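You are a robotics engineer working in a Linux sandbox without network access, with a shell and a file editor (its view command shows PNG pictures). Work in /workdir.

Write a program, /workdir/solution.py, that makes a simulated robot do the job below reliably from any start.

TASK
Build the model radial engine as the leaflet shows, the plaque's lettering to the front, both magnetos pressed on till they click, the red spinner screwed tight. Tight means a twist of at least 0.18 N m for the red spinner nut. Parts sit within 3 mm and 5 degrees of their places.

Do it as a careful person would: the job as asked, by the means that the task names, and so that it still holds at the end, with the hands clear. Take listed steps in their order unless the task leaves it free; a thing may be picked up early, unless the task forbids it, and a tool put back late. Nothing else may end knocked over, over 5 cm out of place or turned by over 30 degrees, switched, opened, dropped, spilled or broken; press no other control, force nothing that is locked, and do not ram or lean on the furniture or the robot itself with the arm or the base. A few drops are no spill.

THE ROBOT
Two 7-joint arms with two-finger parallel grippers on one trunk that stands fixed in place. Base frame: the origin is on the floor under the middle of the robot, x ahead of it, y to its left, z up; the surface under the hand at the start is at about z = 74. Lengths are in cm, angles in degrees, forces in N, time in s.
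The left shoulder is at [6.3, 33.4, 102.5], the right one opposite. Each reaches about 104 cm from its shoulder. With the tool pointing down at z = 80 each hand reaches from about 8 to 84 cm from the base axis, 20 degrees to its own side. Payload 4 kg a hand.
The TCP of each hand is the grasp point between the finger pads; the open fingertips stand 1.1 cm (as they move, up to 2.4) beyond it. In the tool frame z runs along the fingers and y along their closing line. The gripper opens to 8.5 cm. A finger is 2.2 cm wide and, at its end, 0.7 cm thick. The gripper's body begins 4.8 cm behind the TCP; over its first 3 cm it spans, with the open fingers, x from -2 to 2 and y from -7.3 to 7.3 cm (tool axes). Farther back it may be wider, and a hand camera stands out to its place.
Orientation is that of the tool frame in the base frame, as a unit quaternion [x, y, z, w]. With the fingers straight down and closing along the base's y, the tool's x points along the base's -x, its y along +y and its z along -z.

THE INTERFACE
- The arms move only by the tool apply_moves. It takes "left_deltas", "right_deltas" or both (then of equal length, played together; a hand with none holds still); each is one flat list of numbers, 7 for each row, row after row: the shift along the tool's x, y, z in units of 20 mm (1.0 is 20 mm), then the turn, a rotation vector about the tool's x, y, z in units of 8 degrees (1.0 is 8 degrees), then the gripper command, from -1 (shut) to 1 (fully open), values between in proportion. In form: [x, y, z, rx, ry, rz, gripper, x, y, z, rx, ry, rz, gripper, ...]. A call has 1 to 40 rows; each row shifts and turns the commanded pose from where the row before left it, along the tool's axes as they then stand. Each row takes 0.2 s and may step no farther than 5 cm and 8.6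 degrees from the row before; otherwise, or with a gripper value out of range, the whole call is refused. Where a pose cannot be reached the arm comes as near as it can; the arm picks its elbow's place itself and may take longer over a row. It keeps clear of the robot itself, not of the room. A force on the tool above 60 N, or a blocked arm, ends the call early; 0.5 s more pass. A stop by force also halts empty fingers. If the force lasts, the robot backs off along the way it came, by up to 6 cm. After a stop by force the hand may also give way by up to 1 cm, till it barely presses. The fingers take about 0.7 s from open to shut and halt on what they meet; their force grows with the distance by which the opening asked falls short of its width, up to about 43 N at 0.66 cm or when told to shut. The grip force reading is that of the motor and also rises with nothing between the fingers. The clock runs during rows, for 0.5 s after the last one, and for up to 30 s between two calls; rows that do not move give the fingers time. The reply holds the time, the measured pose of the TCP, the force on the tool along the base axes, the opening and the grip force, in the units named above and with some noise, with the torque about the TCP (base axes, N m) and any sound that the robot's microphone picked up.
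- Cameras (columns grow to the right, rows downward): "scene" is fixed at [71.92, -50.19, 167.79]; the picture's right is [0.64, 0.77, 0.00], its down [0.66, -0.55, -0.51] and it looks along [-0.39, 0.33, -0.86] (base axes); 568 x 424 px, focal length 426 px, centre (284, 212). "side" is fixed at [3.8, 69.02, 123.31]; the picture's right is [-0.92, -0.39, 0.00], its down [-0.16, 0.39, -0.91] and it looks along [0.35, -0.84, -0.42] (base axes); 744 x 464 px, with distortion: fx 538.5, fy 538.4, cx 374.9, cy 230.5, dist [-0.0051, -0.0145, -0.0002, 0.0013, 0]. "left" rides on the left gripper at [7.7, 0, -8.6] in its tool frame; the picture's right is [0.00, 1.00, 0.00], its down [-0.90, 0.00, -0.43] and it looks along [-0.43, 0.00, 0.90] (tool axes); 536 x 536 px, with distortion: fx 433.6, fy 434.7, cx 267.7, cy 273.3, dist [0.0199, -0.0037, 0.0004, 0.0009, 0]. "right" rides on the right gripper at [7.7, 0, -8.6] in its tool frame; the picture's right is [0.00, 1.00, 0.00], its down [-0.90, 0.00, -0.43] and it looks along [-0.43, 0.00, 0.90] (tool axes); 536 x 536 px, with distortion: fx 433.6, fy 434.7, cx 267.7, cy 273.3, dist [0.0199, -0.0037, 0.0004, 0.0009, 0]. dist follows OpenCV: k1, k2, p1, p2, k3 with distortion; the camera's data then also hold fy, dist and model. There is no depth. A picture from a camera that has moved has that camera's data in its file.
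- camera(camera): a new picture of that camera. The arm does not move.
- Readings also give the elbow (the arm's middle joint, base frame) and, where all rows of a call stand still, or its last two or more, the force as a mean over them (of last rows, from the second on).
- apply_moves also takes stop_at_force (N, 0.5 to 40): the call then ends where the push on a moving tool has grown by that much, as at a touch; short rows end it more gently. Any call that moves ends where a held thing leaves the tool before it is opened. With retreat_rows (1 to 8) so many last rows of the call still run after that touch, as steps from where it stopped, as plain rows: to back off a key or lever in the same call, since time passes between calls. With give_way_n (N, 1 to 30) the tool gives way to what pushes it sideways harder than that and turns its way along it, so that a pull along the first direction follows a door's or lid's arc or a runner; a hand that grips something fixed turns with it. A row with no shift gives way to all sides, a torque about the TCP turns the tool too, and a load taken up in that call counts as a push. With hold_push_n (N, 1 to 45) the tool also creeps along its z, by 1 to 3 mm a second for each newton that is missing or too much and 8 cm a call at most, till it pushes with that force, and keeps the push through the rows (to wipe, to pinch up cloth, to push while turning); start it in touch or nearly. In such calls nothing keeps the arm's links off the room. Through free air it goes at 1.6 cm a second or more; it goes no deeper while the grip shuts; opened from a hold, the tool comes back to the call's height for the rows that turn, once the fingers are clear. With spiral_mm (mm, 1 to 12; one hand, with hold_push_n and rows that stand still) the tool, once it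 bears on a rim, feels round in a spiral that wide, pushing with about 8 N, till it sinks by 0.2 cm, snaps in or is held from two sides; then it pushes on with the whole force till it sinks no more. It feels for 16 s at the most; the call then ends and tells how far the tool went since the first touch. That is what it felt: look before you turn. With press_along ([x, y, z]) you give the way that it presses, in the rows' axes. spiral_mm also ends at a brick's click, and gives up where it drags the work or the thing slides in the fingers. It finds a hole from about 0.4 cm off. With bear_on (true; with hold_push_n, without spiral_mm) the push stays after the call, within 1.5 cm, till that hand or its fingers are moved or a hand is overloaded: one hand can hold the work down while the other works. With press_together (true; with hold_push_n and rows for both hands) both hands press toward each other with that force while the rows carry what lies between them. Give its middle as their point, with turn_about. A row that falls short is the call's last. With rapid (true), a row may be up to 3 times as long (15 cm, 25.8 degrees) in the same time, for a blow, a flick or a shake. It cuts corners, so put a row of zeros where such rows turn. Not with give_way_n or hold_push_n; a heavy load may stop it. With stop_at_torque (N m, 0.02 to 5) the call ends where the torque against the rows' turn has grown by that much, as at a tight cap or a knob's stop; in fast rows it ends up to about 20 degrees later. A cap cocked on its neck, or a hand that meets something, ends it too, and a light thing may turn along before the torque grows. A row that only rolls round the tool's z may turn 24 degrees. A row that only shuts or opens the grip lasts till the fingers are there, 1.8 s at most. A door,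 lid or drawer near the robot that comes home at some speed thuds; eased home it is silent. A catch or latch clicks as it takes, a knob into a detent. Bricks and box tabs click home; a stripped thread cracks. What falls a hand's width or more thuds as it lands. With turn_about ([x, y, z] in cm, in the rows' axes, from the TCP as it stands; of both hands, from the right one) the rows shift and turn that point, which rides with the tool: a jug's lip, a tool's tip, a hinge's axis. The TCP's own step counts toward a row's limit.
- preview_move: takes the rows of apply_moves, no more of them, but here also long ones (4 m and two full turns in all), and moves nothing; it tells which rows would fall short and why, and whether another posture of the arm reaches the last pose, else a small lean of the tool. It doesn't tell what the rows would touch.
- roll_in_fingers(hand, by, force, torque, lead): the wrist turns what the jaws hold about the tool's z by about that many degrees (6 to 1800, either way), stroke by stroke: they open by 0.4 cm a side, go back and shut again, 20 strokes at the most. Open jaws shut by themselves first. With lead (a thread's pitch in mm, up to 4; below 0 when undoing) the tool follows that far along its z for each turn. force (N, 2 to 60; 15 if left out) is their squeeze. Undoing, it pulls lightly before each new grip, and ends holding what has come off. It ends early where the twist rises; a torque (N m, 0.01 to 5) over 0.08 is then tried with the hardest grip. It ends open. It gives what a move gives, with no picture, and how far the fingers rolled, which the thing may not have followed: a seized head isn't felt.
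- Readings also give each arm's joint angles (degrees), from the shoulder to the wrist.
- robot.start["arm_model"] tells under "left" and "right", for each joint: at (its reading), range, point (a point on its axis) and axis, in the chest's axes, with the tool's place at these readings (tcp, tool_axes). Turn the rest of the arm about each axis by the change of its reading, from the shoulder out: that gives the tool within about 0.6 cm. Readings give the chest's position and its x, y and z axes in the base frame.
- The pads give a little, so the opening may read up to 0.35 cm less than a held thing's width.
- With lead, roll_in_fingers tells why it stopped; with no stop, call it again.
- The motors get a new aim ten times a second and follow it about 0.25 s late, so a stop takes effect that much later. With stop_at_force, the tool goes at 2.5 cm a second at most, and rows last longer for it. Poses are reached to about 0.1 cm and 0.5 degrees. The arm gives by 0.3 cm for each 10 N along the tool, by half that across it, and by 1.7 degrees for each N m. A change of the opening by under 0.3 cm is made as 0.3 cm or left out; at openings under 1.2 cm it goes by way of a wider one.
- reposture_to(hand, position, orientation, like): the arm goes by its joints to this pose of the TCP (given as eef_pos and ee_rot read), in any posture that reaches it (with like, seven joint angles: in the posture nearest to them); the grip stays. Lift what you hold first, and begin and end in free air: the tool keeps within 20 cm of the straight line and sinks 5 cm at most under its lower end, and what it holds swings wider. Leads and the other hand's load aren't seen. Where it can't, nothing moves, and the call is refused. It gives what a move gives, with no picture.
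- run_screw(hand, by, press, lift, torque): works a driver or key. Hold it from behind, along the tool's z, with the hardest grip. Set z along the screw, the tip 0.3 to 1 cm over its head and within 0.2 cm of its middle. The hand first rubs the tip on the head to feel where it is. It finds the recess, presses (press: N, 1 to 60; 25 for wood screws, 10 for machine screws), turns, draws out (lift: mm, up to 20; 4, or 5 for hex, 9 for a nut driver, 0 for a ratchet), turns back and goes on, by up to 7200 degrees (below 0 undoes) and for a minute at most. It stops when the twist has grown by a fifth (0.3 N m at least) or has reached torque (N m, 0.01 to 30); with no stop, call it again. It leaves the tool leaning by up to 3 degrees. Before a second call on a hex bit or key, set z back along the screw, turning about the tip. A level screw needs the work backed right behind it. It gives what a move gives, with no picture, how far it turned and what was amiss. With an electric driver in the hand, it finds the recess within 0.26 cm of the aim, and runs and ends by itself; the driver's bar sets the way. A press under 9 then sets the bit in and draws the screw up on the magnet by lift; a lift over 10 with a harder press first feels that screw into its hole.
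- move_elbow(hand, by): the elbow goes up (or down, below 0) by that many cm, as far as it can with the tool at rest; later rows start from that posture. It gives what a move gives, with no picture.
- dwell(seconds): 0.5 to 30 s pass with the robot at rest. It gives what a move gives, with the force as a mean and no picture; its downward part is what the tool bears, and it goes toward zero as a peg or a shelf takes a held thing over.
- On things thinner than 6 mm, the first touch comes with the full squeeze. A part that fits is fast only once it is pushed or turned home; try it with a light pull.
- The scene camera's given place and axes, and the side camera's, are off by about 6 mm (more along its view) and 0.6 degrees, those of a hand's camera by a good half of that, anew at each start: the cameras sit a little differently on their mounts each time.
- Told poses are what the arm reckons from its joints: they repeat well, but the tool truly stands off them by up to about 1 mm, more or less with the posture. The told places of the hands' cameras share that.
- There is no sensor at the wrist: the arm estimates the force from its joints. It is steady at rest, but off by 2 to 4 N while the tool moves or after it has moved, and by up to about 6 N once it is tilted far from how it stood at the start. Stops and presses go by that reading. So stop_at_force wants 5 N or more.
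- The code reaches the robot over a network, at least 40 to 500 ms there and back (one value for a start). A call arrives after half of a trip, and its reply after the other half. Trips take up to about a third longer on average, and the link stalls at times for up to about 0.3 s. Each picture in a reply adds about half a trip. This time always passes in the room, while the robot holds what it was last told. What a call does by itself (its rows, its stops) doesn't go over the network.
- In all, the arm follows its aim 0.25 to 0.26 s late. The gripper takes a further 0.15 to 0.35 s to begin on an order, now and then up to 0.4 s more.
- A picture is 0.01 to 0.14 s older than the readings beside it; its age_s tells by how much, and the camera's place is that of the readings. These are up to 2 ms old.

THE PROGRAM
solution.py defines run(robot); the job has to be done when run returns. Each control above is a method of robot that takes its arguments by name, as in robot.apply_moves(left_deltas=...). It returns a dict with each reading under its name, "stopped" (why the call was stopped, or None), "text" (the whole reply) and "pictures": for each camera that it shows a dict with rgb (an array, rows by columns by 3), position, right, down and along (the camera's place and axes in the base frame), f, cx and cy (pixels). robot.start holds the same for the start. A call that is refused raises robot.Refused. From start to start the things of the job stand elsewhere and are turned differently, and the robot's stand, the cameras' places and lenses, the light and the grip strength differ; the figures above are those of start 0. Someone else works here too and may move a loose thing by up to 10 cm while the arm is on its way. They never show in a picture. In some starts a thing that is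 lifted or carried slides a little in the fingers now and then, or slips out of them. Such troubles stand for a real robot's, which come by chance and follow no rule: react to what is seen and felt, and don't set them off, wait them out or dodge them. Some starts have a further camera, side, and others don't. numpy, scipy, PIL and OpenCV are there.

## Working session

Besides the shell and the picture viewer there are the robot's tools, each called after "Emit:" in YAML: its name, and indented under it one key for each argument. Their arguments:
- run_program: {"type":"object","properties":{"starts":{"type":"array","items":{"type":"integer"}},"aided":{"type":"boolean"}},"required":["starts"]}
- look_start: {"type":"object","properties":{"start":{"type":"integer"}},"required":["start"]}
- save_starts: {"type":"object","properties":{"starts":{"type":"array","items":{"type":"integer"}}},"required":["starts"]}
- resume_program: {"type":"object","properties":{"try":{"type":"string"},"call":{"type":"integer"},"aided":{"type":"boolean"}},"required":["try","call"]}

Start 0 reads:
time_s: 0.0
left_eef_pos: [37.5, 3.38, 101.87]
left_ee_rot: [0.0, 1.0, -0.001, 0.001]
left_wrist_force: [0.0, 0.0, 0.0]
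left_moment: [0.0, 0.0, 0.0]
left_finger_gap: 8.51
left_grasp_force: 0.1
left_joint angles: [39.4, 18.5, -5.1, 89.3, 1.7, 72.1, 135.3]
left_elbow: [16.6, 25.01, 142.37]
right_eef_pos: [44.3, -31.57, 111.4]
right_ee_rot: [0.0, 1.0, 0.001, 0.001]
right_wrist_force: [0.0, 0.0, 0.0]
right_moment: [0.0, 0.0, 0.0]
right_finger_gap: 8.51
right_grasp_force: 0.0
right_joint angles: [-49.2, 27.4, -82.2, 82.1, 27.1, 93.4, 149.8]
right_elbow: [17.49, -47.91, 140.1]
chest position: [0.0, -0.0, 102.49]
chest axes: [[1.0, 0.0004, 0.0], [-0.0004, 1.0, 0.0], [0.0, 0.0, 1.0]]
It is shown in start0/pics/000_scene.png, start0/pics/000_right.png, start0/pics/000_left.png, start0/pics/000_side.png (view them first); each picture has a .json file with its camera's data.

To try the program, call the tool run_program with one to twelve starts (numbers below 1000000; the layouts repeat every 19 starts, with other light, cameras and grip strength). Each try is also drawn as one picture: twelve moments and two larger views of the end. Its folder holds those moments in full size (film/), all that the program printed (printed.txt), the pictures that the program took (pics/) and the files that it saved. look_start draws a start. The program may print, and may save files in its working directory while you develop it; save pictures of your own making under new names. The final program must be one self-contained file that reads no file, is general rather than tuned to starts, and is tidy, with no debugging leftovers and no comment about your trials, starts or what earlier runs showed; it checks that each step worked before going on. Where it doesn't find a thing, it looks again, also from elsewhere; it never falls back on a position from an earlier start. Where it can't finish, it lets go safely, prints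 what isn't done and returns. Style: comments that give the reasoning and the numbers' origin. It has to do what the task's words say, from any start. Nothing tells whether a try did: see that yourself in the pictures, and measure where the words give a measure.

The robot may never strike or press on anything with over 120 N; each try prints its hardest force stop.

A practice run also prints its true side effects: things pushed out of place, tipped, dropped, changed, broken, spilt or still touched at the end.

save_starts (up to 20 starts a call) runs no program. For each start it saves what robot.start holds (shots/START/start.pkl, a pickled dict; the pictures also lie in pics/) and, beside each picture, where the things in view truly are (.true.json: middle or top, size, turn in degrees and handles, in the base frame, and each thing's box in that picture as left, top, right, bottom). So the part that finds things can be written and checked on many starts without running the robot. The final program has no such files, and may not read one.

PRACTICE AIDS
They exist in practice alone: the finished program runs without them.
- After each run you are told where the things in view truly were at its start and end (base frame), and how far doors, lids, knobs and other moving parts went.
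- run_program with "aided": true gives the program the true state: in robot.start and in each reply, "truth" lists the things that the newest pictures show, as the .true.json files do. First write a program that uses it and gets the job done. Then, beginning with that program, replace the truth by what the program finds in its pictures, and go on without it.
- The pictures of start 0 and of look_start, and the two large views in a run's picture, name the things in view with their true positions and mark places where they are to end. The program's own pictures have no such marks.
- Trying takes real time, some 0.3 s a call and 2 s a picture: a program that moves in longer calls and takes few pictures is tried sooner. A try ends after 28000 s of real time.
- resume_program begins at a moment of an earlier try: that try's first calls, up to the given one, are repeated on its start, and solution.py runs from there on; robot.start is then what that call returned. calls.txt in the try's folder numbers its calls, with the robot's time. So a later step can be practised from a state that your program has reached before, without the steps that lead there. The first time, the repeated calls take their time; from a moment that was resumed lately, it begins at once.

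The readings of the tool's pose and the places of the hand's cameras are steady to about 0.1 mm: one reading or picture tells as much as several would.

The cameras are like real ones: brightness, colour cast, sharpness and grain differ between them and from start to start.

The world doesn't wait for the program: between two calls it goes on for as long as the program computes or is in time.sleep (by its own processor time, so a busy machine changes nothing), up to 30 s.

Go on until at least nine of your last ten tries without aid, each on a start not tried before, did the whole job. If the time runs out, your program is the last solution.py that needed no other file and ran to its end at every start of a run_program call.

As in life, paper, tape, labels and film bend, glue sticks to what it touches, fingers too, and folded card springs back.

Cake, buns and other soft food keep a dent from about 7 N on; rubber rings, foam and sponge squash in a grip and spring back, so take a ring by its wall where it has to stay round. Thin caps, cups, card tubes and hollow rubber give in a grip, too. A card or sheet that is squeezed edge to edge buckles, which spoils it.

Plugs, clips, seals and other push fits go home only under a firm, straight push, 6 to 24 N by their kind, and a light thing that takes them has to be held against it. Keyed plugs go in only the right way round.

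```bash
cd /workdir; ls -laR . | head -50; cat start0/pics/*.json; nproc; free -g; python3 -c "import cv2, scipy, numpy; print(cv2.__version__, scipy.__version__, numpy.__version__)"; pip list 2>/dev/null
```

```text
.:
total 16
drwxr-xr-x  4 agent agent 4096 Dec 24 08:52 .
drwxr-xr-x 22 root  root  4096 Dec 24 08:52 ..
drwxr-xr-x  2 agent agent 4096 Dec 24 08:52 pics
drwxr-xr-x  3 agent agent 4096 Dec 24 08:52 start0

./pics:
total 8
drwxr-xr-x 2 agent agent 4096 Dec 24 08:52 .
drwxr-xr-x 4 agent agent 4096 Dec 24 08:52 ..

./start0:
total 12
drwxr-xr-x 3 agent agent 4096 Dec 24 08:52 .
drwxr-xr-x 4 agent agent 4096 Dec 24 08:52 ..
drwxr-xr-x 2 agent agent 4096 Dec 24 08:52 pics

./start0/pics:
total 1584
drwxr-xr-x 2 agent agent   4096 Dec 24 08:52 .
drwxr-xr-x 3 agent agent   4096 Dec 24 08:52 ..
-rw-r--r-- 1 agent agent    269 Jan  1  1970 000_left.json
-rw-r--r-- 1 agent agent 416355 Jan  1  1970 000_left.png
-rw-r--r-- 1 agent agent    269 Jan  1  1970 000_right.json
-rw-r--r-- 1 agent agent 354079 Jan  1  1970 000_right.png
-rw-r--r-- 1 agent agent    195 Jan  1  1970 000_scene.json
-rw-r--r-- 1 agent agent 373166 Jan  1  1970 000_scene.png
-rw-r--r-- 1 agent agent    274 Jan  1  1970 000_side.json
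-rw-r--r-- 1 agent agent 445795 Jan  1  1970 000_side.png
{"position": [29.85, 3.43, 110.36], "right": [-0.0006, 1.0, -0.0009], "down": [0.902, 0.0009, 0.4318], "along": [0.4318, -0.0006, -0.902], "f": 433.6, "cx": 267.7, "cy": 273.3, "fy": 434.7, "dist": [0.0199, -0.0037, 0.0004, 0.0009, 0], "model": "radial", "age_s": 0.02}{"position": [36.56, -31.6, 119.98], "right": [-0.001, 1.0, 0.001], "down": [0.9022, 0.0006, 0.4312], "along": [0.4312, 0.0014, -0.9022], "f": 433.6, "cx": 267.7, "cy": 273.3, "fy": 434.7, "dist": [0.0199, -0.0037, 0.0004, 0.0009, 0], "model": "radial", "age_s": 0.023}{"position": [71.92, -50.19, 167.79], "right": [0.6393, 0.7689, 0.0], "down": [0.6622, -0.5505, -0.5084], "along": [-0.3909, 0.325, -0.8611], "f": 425.5, "cx": 284.0, "cy": 212.0, "age_s": 0.031}{"position": [3.8, 69.02, 123.31], "right": [-0.922, -0.3872, 0.0], "down": [-0.1636, 0.3896, -0.9063], "along": [0.3509, -0.8356, -0.4225], "f": 538.5, "cx": 374.9, "cy": 230.5, "fy": 538.4, "dist": [-0.0051, -0.0145, -0.0002, 0.0013, 0], "model": "radial", "age_s": 0.021}2
               total        used        free      shared  buff/cache   available
Mem:               3           0           3           0           0           3
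Swap:              0           0           0
4.12.0 1.16.1 2.3.5
```

View /workdir/start0/pics/000_scene.png

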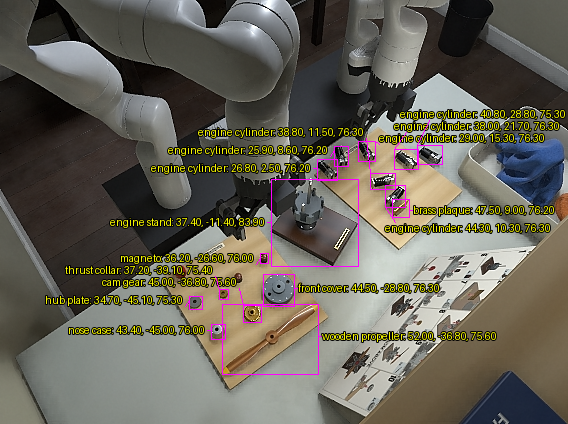

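View /workdir/start0/pics/000_right.png

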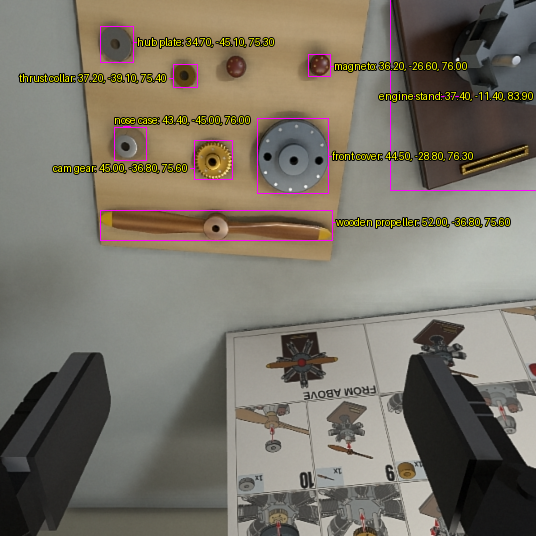

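View /workdir/start0/pics/000_left.png

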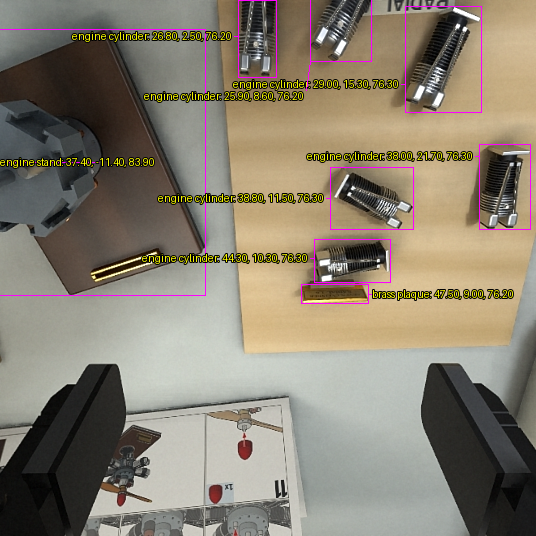

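View /workdir/start0/pics/000_side.png

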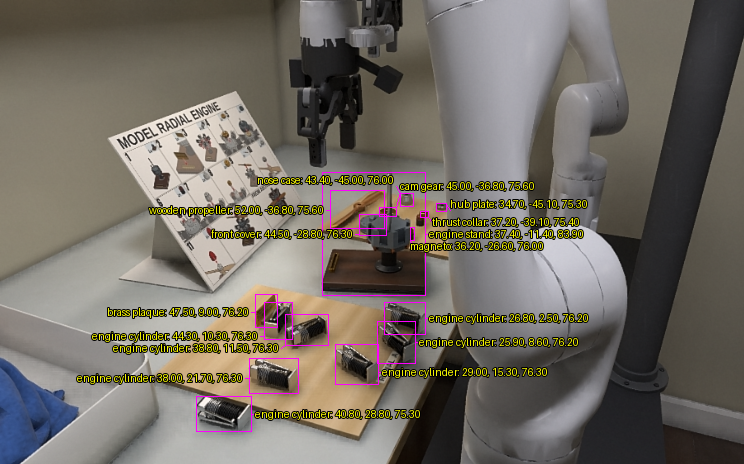

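Emit:
save_starts:
  starts: [0,1,2,3,4,5,6,7,8,9,10,11,12,13,14,15,16,17,18]

```text
shots/0: start.pkl, pics/000_scene.true.json, pics/000_right.true.json, pics/000_left.true.json, pics/000_side.true.json
shots/1: start.pkl, pics/000_scene.true.json, pics/000_right.true.json, pics/000_left.true.json, pics/000_side.true.json
shots/2: start.pkl, pics/000_scene.true.json, pics/000_right.true.json, pics/000_left.true.json, pics/000_side.true.json
shots/3: start.pkl, pics/000_scene.true.json, pics/000_right.true.json, pics/000_left.true.json, pics/000_side.true.json
shots/4: start.pkl, pics/000_scene.true.json, pics/000_right.true.json, pics/000_left.true.json, pics/000_side.true.json
shots/5: start.pkl, pics/000_scene.true.json, pics/000_right.true.json, pics/000_left.true.json, pics/000_side.true.json
shots/6: start.pkl, pics/000_scene.true.json, pics/000_right.true.json, pics/000_left.true.json, pics/000_side.true.json
shots/7: start.pkl, pics/000_scene.true.json, pics/000_right.true.json, pics/000_left.true.json, pics/000_side.true.json
shots/8: start.pkl, pics/000_scene.true.json, pics/000_right.true.json, pics/000_left.true.json, pics/000_side.true.json
shots/9: start.pkl, pics/000_scene.true.json, pics/000_right.true.json, pics/000_left.true.json, pics/000_side.true.json
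shots/10: start.pkl, pics/000_scene.true.json, pics/000_right.true.json, pics/000_left.true.json, pics/000_side.true.json
shots/11: start.pkl, pics/000_scene.true.json, pics/000_right.true.json, pics/000_left.true.json, pics/000_side.true.json
shots/12: start.pkl, pics/000_scene.true.json, pics/000_right.true.json, pics/000_left.true.json, pics/000_side.true.json
shots/13: start.pkl, pics/000_scene.true.json, pics/000_right.true.json, pics/000_left.true.json, pics/000_side.true.json
shots/14: start.pkl, pics/000_scene.true.json, pics/000_right.true.json, pics/000_left.true.json, pics/000_side.true.json
shots/15: start.pkl, pics/000_scene.true.json, pics/000_right.true.json, pics/000_left.true.json, pics/000_side.true.json
shots/16: start.pkl, pics/000_scene.true.json, pics/000_right.true.json, pics/000_left.true.json, pics/000_side.true.json
shots/17: start.pkl, pics/000_scene.true.json, pics/000_right.true.json, pics/000_left.true.json, pics/000_side.true.json
shots/18: start.pkl, pics/000_scene.true.json, pics/000_right.true.json, pics/000_left.true.json, pics/000_side.true.json
```

```bash
cd /workdir; ls -R shots/0; cat shots/0/pics/000_scene.true.json; echo; cat shots/0/pics/000_right.true.json; python3 -c "
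import pickle
d=pickle.load(open('shots/0/start.pkl','rb'))
for k,v in d.items():
    if k=='pictures':
        for c,p in v.items(): print(c,{a:(b if a!='rgb' else b.shape) for a,b in p.items()})
    else: print(k,repr(v))
"
```

```text
shots/0:
pics
start.pkl

shots/0/pics:
000_left.json
000_left.png
000_left.true.json
000_right.json
000_right.png
000_right.true.json
000_scene.json
000_scene.png
000_scene.true.json
000_side.json
000_side.png
000_side.true.json
{"time_s": 0.0, "things": [{"name": "engine stand", "centre": [37.4, -11.4, 83.9], "size": [13.0, 17.8, 19.9], "yaw": 109.0, "tilt": 0, "foot_top_z": [74.0, 93.9], "box": [271, 179, 358, 266]}, {"name": "engine cylinder", "centre": [29.0, 15.3, 76.3], "size": [6.0, 2.6, 2.7], "yaw": -19.0, "tilt": 0, "foot_top_z": [74.9, 77.6], "box": [358, 141, 375, 161]}, {"name": "engine cylinder", "centre": [25.9, 8.6, 76.2], "size": [6.0, 2.6, 2.7], "yaw": -30.0, "tilt": 4, "foot_top_z": [74.7, 77.8], "box": [334, 146, 348, 166]}, {"name": "engine cylinder", "centre": [26.8, 2.5, 76.2], "size": [6.0, 2.6, 2.7], "yaw": -4.0, "tilt": 3, "foot_top_z": [74.7, 77.8], "box": [317, 159, 337, 180]}, {"name": "engine cylinder", "centre": [38.0, 21.7, 76.3], "size": [6.0, 2.6, 2.7], "yaw": 2.0, "tilt": 0, "foot_top_z": [74.9, 77.6], "box": [394, 149, 418, 169]}, {"name": "engine cylinder", "centre": [44.3, 10.3, 76.3], "size": [6.0, 2.6, 2.7], "yaw": -81.0, "tilt": 0, "foot_top_z": [74.9, 77.6], "box": [385, 185, 405, 207]}, {"name": "engine cylinder", "centre": [40.8, 28.8, 75.3], "size": [6.0, 2.6, 2.7], "yaw": 4.0, "tilt": 90, "foot_top_z": [73.8, 76.7], "box": [417, 145, 442, 164]}, {"name": "engine cylinder", "centre": [38.8, 11.5, 76.3], "size": [6.0, 2.6, 2.7], "yaw": 64.0, "tilt": 0, "foot_top_z": [74.9, 77.6], "box": [370, 173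, 395, 189]}, {"name": "brass plaque", "centre": [47.5, 9.0, 76.2], "size": [5.6, 0.3, 2.7], "yaw": -88.0, "tilt": 0, "foot_top_z": [74.9, 77.6], "box": [392, 199, 409, 217]}, {"name": "cam gear", "centre": [45.0, -36.8, 75.6], "size": [3.8, 3.8, 1.4], "yaw": 178.0, "tilt": 0, "foot_top_z": [74.9, 76.3], "box": [243, 305, 261, 322]}, {"name": "front cover", "centre": [44.5, -28.8, 76.3], "size": [7.2, 7.0, 2.8], "yaw": -94.0, "tilt": 0, "foot_top_z": [74.9, 77.7], "box": [263, 274, 294, 306]}, {"name": "nose case", "centre": [43.4, -45.0, 76.0], "size": [3.0, 3.0, 2.2], "yaw": -94.0, "tilt": 0, "foot_top_z": [74.9, 77.1], "box": [211, 324, 225, 339]}, {"name": "thrust collar", "centre": [37.2, -39.1, 75.4], "size": [2.0, 2.0, 1.0], "yaw": -121.0, "tilt": 0, "foot_top_z": [74.9, 75.9], "box": [219, 289, 228, 299]}, {"name": "wooden propeller", "centre": [52.0, -36.8, 75.6], "size": [25.0, 2.8, 1.4], "yaw": -94.0, "tilt": 0, "foot_top_z": [74.9, 76.3], "box": [222, 304, 318, 374]}, {"name": "hub plate", "centre": [34.7, -45.1, 75.3], "size": [2.8, 2.8, 0.8], "yaw": -174.0, "tilt": 0, "foot_top_z": [74.9, 75.7], "box": [189, 296, 202, 309]}, {"name": "magneto", "centre": [36.2, -26.6, 76.0], "size": [1.9, 1.9, 2.3], "yaw": 73.0, "tilt": 0, "foot_top_z": [74.9, 77.2], "box": [260, 253, 268, 263]}]}
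{"time_s": 0.0, "things": [{"name": "engine stand", "centre": [37.4, -11.4, 83.9], "size": [13.0, 17.8, 19.9], "yaw": 109.0, "tilt": 0, "foot_top_z": [74.0, 93.9], "box": [390, -2, 543, 190]}, {"name": "engine cylinder", "centre": [29.0, 15.3, 76.3], "size": [6.0, 2.6, 2.7], "yaw": -19.0, "tilt": 0, "foot_top_z": [74.9, 77.6]}, {"name": "engine cylinder", "centre": [25.9, 8.6, 76.2], "size": [6.0, 2.6, 2.7], "yaw": -30.0, "tilt": 4, "foot_top_z": [74.7, 77.8]}, {"name": "engine cylinder", "centre": [26.8, 2.5, 76.2], "size": [6.0, 2.6, 2.7], "yaw": -4.0, "tilt": 3, "foot_top_z": [74.7, 77.8]}, {"name": "engine cylinder", "centre": [38.0, 21.7, 76.3], "size": [6.0, 2.6, 2.7], "yaw": 2.0, "tilt": 0, "foot_top_z": [74.9, 77.6]}, {"name": "engine cylinder", "centre": [44.3, 10.3, 76.3], "size": [6.0, 2.6, 2.7], "yaw": -81.0, "tilt": 0, "foot_top_z": [74.9, 77.6]}, {"name": "engine cylinder", "centre": [40.8, 28.8, 75.3], "size": [6.0, 2.6, 2.7], "yaw": 4.0, "tilt": 90, "foot_top_z": [73.8, 76.7]}, {"name": "engine cylinder", "centre": [38.8, 11.5, 76.3], "size": [6.0, 2.6, 2.7], "yaw": 64.0, "tilt": 0, "foot_top_z": [74.9, 77.6]}, {"name": "brass plaque", "centre": [47.5, 9.0, 76.2], "size": [5.6, 0.3, 2.7], "yaw": -88.0, "tilt": 0, "foot_top_z": [74.9, 77.6]}, {"name": "cam gear", "centre": [45.0, -36.8, 75.6], "size": [3.8, 3.8, 1.4], "yaw": 178.0, "tilt": 0, "foot_top_z": [74.9, 76.3], "box": [194, 140, 232, 179]}, {"name": "front cover", "centre": [44.5, -28.8, 76.3], "size": [7.2, 7.0, 2.8], "yaw": -94.0, "tilt": 0, "foot_top_z": [74.9, 77.7], "box": [257, 118, 328, 193]}, {"name": "nose case", "centre": [43.4, -45.0, 76.0], "size": [3.0, 3.0, 2.2], "yaw": -94.0, "tilt": 0, "foot_top_z": [74.9, 77.1], "box": [114, 127, 146, 160]}, {"name": "thrust collar", "centre": [37.2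, -39.1, 75.4], "size": [2.0, 2.0, 1.0], "yaw": -121.0, "tilt": 0, "foot_top_z": [74.9, 75.9], "box": [173, 64, 197, 87]}, {"name": "wooden propeller", "centre": [52.0, -36.8, 75.6], "size": [25.0, 2.8, 1.4], "yaw": -94.0, "tilt": 0, "foot_top_z": [74.9, 76.3], "box": [100, 210, 332, 240]}, {"name": "hub plate", "centre": [34.7, -45.1, 75.3], "size": [2.8, 2.8, 0.8], "yaw": -174.0, "tilt": 0, "foot_top_z": [74.9, 75.7], "box": [100, 26, 133, 62]}, {"name": "magneto", "centre": [36.2, -26.6, 76.0], "size": [1.9, 1.9, 2.3], "yaw": 73.0, "tilt": 0, "foot_top_z": [74.9, 77.2], "box": [308, 54, 330, 76]}]}stopped None
text 'time_s: 0.0\nleft_eef_pos: [37.5, 3.38, 101.87]\nleft_ee_rot: [0.0, 1.0, -0.001, 0.001]\nleft_wrist_force: [0.0, 0.0, 0.0]\nleft_moment: [0.0, 0.0, 0.0]\nleft_finger_gap: 8.51\nleft_grasp_force: 0.1\nleft_joint angles: [39.4, 18.5, -5.1, 89.3, 1.7, 72.1, 135.3]\nleft_elbow: [16.6, 25.01, 142.37]\nright_eef_pos: [44.3, -31.57, 111.4]\nright_ee_rot: [0.0, 1.0, 0.001, 0.001]\nright_wrist_force: [0.0, 0.0, 0.0]\nright_moment: [0.0, 0.0, 0.0]\nright_finger_gap: 8.51\nright_grasp_force: 0.0\nright_joint angles: [-49.2, 27.4, -82.2, 82.1, 27.1, 93.4, 149.8]\nright_elbow: [17.49, -47.91, 140.1]\nchest position: [0.0, -0.0, 102.49]\nchest axes: [[1.0, 0.0004, 0.0], [-0.0004, 1.0, 0.0], [0.0, 0.0, 1.0]]'
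time_s 0.0
left_eef_pos [37.5, 3.38, 101.87]
left_ee_rot [0.0, 1.0, -0.001, 0.001]
left_wrist_force [0.0, 0.0, 0.0]
left_moment [0.0, 0.0, 0.0]
left_finger_gap 8.51
left_grasp_force 0.1
left_joint angles [39.4, 18.5, -5.1, 89.3, 1.7, 72.1, 135.3]
left_elbow [16.6, 25.01, 142.37]
right_eef_pos [44.3, -31.57, 111.4]
right_ee_rot [0.0, 1.0, 0.001, 0.001]
right_wrist_force [0.0, 0.0, 0.0]
right_moment [0.0, 0.0, 0.0]
right_finger_gap 8.51
right_grasp_force 0.0
right_joint angles [-49.2, 27.4, -82.2, 82.1, 27.1, 93.4, 149.8]
right_elbow [17.49, -47.91, 140.1]
chest position [0.0, -0.0, 102.49]
chest axes [[1.0, 0.0004, 0.0], [-0.0004, 1.0, 0.0], [0.0, 0.0, 1.0]]
scene {'position': array([ 71.92, -50.19, 167.79]), 'right': array([0.6393, 0.7689, 0.    ]), 'down': array([ 0.6622, -0.5505, -0.5084]), 'along': array([-0.3909,  0.325 , -0.8611]), 'f': 425.5, 'cx': 284.0, 'cy': 212.0, 'age_s': 0.031, 'rgb': (424, 568, 3)}
right {'position': array([ 36.56, -31.6 , 119.98]), 'right': array([-0.001,  1.   ,  0.001]), 'down': array([9.022e-01, 6.000e-04, 4.312e-01]), 'along': array([ 0.4312,  0.0014, -0.9022]), 'f': 433.6, 'cx': 267.7, 'cy': 273.3, 'fy': 434.7, 'dist': array([ 0.0199, -0.0037,  0.0004,  0.0009,  0.    ]), 'model': 'radial', 'age_s': 0.023, 'rgb': (536, 536, 3)}
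left {'position': array([ 29.85,   3.43, 110.36]), 'right': array([-6.e-04,  1.e+00, -9.e-04]), 'down': array([9.020e-01, 9.000e-04, 4.318e-01]), 'along': array([ 4.318e-01, -6.000e-04, -9.020e-01]), 'f': 433.6, 'cx': 267.7, 'cy': 273.3, 'fy': 434.7, 'dist': array([ 0.0199, -0.0037,  0.0004,  0.0009,  0.    ]), 'model': 'radial', 'age_s': 0.02, 'rgb': (536, 536, 3)}
side {'position': array([  3.8 ,  69.02, 123.31]), 'right': array([-0.922 , -0.3872,  0.    ]), 'down': array([-0.1636,  0.3896, -0.9063]), 'along': array([ 0.3509, -0.8356, -0.4225]), 'f': 538.5, 'cx': 374.9, 'cy': 230.5, 'fy': 538.4, 'dist': array([-0.0051, -0.0145, -0.0002,  0.0013,  0.    ]), 'model': 'radial', 'age_s': 0.021, 'rgb': (464, 744, 3)}
arm_model {'left': {'at': [39.41, 18.55, -5.06, 89.29, 1.7, 72.13, 135.27], 'range': [[-175.0, 175.0], [-126.0, 126.0], [-175.0, 175.0], [2.0, 145.0], [-175.0, 175.0], [-117.0, 117.0], [-175.0, 175.0]], 'point': [[6.0, 33.0, -12.84], [6.34, 33.42, 0.0], [11.92, 29.66, 19.95], [16.64, 24.95, 39.91], [30.3, 10.53, 33.57], [37.46, 3.42, 30.34], [37.47, 3.39, 13.59]], 'axis': [[0.0, 0.0, -1.0], [0.6348, 0.7726, 0.0], [0.2458, -0.2019, 0.9481], [0.697, 0.7165, -0.0281], [0.6766, -0.6702, -0.3051], [0.7038, 0.7104, 0.0002], [0.0014, -0.0011, -1.0]], 'slides': [False, False, False, False, False, False, False], 'tcp': [37.49, 3.37, -0.61], 'tool_axes': [[-1.0, 0.0001, -0.0014], [0.0001, 1.0, -0.0011], [0.0014, -0.0011, -1.0]]}, 'right': {'at': [-49.22, 27.35, -82.18, 82.09, 27.11, 93.38, 149.8], 'range': [[-175.0, 175.0], [-126.0, 126.0], [-175.0, 175.0], [2.0, 145.0], [-175.0, 175.0], [-117.0, 117.0], [-175.0, 175.0]], 'point': [[6.0, -33.0, -12.84], [5.59, -33.35, 0.0], [11.42, -41.09, 18.69], [17.44, -47.92, 37.66], [35.11, -36.97, 39.21], [44.24, -31.63, 39.85], [44.25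, -31.6, 23.1]], 'axis': [[0.0, 0.0, 1.0], [0.7572, 0.6532, 0.0], [-0.3001, 0.3479, -0.8882], [-0.4718, 0.7551, 0.4552], [-0.8625, -0.5025, -0.0603], [-0.5034, 0.864, 0.0003], [-0.001, -0.0009, 1.0]], 'slides': [False, False, False, False, False, False, False], 'tcp': [44.26, -31.59, 8.9], 'tool_axes': [[-1.0, -0.0004, -0.001], [-0.0004, 1.0, 0.0009], [0.001, 0.0009, -1.0]]}}
```

```bash
cd /workdir; mkdir -p v; python3 -c "
import pickle,numpy as np,cv2
ims=[]
for s in range(19):
    d=pickle.load(open(f'shots/{s}/start.pkl','rb'))
    print(s,d['left_eef_pos'],d['right_eef_pos'],d['chest position'],{c:(p['rgb'].shape,p['f']) for c,p in d['pictures'].items()},d['pictures']['scene']['position'])
    im=cv2.resize(d['pictures']['scene']['rgb'],(568,424)).copy()
    cv2.putText(im,str(s),(10,30),0,1,(255,255,0),2)
    ims.append(im)
ims.append(ims[0]*0)
for j,(a,b) in enumerate([(0,9),(9,18)]):
    I=ims[a:b]
    cv2.imwrite(f'v/scenes{j}.png',np.vstack([np.hstack(I[i:i+3]) for i in (0,3,6)])[:,:,::-1])
"
```

```text
0 [37.5, 3.38, 101.87] [44.3, -31.57, 111.4] [0.0, -0.0, 102.49] {'scene': ((424, 568, 3), 425.5), 'right': ((536, 536, 3), 433.6), 'left': ((536, 536, 3), 433.6), 'side': ((464, 744, 3), 538.5)} [ 71.92 -50.19 167.79]
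1 [42.17, 18.29, 106.63] [43.32, -15.38, 106.41] [0.01, -0.01, 102.49] {'scene': ((424, 568, 3), 509.7), 'right': ((536, 536, 3), 433.6), 'left': ((536, 536, 3), 433.6), 'side': ((464, 744, 3), 583.7)} [ 77.11  59.14 154.23]
2 [43.45, 32.73, 109.93] [37.56, -2.05, 101.96] [0.01, 0.02, 102.48] {'scene': ((424, 568, 3), 551.0), 'right': ((536, 536, 3), 433.6), 'left': ((536, 536, 3), 433.6), 'side': ((464, 744, 3), 623.4)} [ 81.47  75.57 139.89]
3 [50.27, 20.62, 104.2] [42.87, -16.66, 108.58] [-0.02, 0.01, 102.48] {'scene': ((424, 568, 3), 494.4), 'right': ((536, 536, 3), 433.6), 'left': ((536, 536, 3), 433.6), 'side': ((464, 744, 3), 441.1)} [  4.18  27.35 160.12]
4 [52.38, 14.55, 101.94] [48.06, -40.27, 102.97] [-0.01, 0.01, 102.49] {'scene': ((424, 568, 3), 495.6), 'right': ((536, 536, 3), 433.6), 'left': ((536, 536, 3), 433.6), 'side': ((464, 744, 3), 623.4)} [  9.89  25.99 171.84]
5 [46.25, 34.17, 109.86] [37.22, -5.28, 105.05] [0.01, 0.01, 102.48] {'scene': ((424, 568, 3), 511.8), 'right': ((536, 536, 3), 433.6), 'left': ((536, 536, 3), 433.6), 'side': ((464, 744, 3), 623.4)} [  8.05  85.48 140.42]
6 [43.58, 14.65, 106.08] [40.4, -22.02, 108.93] [-0.0, 0.01, 102.47] {'scene': ((424, 568, 3), 521.7), 'right': ((536, 536, 3), 433.6), 'left': ((536, 536, 3), 433.6), 'side': ((464, 744, 3), 623.4)} [ 70.58  65.88 152.29]
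7 [45.3, 7.8, 106.71] [48.98, -42.19, 103.74] [-0.0, 0.02, 102.47] {'scene': ((424, 568, 3), 566.8), 'right': ((536, 536, 3), 433.6), 'left': ((536, 536, 3), 433.6), 'side': ((464, 744, 3), 623.4)} [ 95.8   59.12 139.64]
8 [42.86, 16.71, 109.14] [45.97, -28.99, 102.49] [0.0, -0.01, 102.49] {'scene': ((424, 568, 3), 542.8), 'right': ((536, 536, 3), 433.6), 'left': ((536, 536, 3), 433.6), 'side': ((464, 744, 3), 623.4)} [ 79.99  57.29 154.64]
9 [50.28, 20.63, 102.96] [41.86, -19.16, 107.93] [-0.01, -0.02, 102.47] {'scene': ((424, 568, 3), 516.3), 'right': ((536, 536, 3), 433.6), 'left': ((536, 536, 3), 433.6), 'side': ((464, 744, 3), 507.1)} [ 23.61 -63.81 163.41]
10 [53.31, 36.79, 102.65] [42.85, -16.68, 110.92] [0.01, 0.01, 102.47] {'scene': ((424, 568, 3), 582.5), 'right': ((536, 536, 3), 433.6), 'left': ((536, 536, 3), 433.6), 'side': ((464, 744, 3), 623.4)} [-27.98 136.38 174.5 ]
11 [39.57, 23.4, 109.89] [37.38, -4.22, 111.3] [0.0, -0.0, 102.47] {'scene': ((424, 568, 3), 486.2), 'right': ((536, 536, 3), 433.6), 'left': ((536, 536, 3), 433.6), 'side': ((464, 744, 3), 623.4)} [ 55.87  62.31 167.47]
12 [52.73, 12.83, 101.68] [49.17, -23.16, 102.83] [0.01, 0.0, 102.46] {'scene': ((424, 568, 3), 520.4), 'right': ((536, 536, 3), 433.6), 'left': ((536, 536, 3), 433.6), 'side': ((464, 744, 3), 548.5)} [ 47.44  72.91 151.37]
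13 [53.54, 9.3, 102.02] [46.77, -41.07, 108.98] [0.0, 0.02, 102.5] {'scene': ((424, 568, 3), 533.1), 'right': ((536, 536, 3), 433.6), 'left': ((536, 536, 3), 433.6), 'side': ((464, 744, 3), 593.8)} [  2.37  37.44 163.37]
14 [49.38, 22.81, 103.3] [42.13, -18.42, 108.85] [0.01, 0.0, 102.46] {'scene': ((424, 568, 3), 473.1), 'right': ((536, 536, 3), 433.6), 'left': ((536, 536, 3), 433.6), 'side': ((464, 744, 3), 623.4)} [ 79.31  65.04 152.1 ]
15 [46.79, 27.69, 104.47] [49.53, -22.61, 100.83] [0.02, 0.0, 102.48] {'scene': ((424, 568, 3), 451.2), 'right': ((536, 536, 3), 433.6), 'left': ((536, 536, 3), 433.6), 'side': ((464, 744, 3), 623.4)} [  1.75 -38.58 163.73]
16 [54.08, 5.12, 106.23] [42.28, -34.21, 111.28] [-0.01, 0.0, 102.49] {'scene': ((424, 568, 3), 465.3), 'right': ((536, 536, 3), 433.6), 'left': ((536, 536, 3), 433.6), 'side': ((464, 744, 3), 623.4)} [ 55.19  64.27 156.  ]
17 [42.75, 17.02, 108.98] [49.63, -22.24, 101.92] [0.0, -0.01, 102.49] {'scene': ((424, 568, 3), 561.7), 'right': ((536, 536, 3), 433.6), 'left': ((536, 536, 3), 433.6), 'side': ((464, 744, 3), 565.5)} [ 58.59  52.36 171.3 ]
18 [53.81, 7.54, 102.35] [44.76, -30.82, 106.99] [0.0, -0.01, 102.48] {'scene': ((424, 568, 3), 580.2), 'right': ((536, 536, 3), 433.6), 'left': ((536, 536, 3), 433.6), 'side': ((464, 744, 3), 623.4)} [ 40.5   53.06 156.79]
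```

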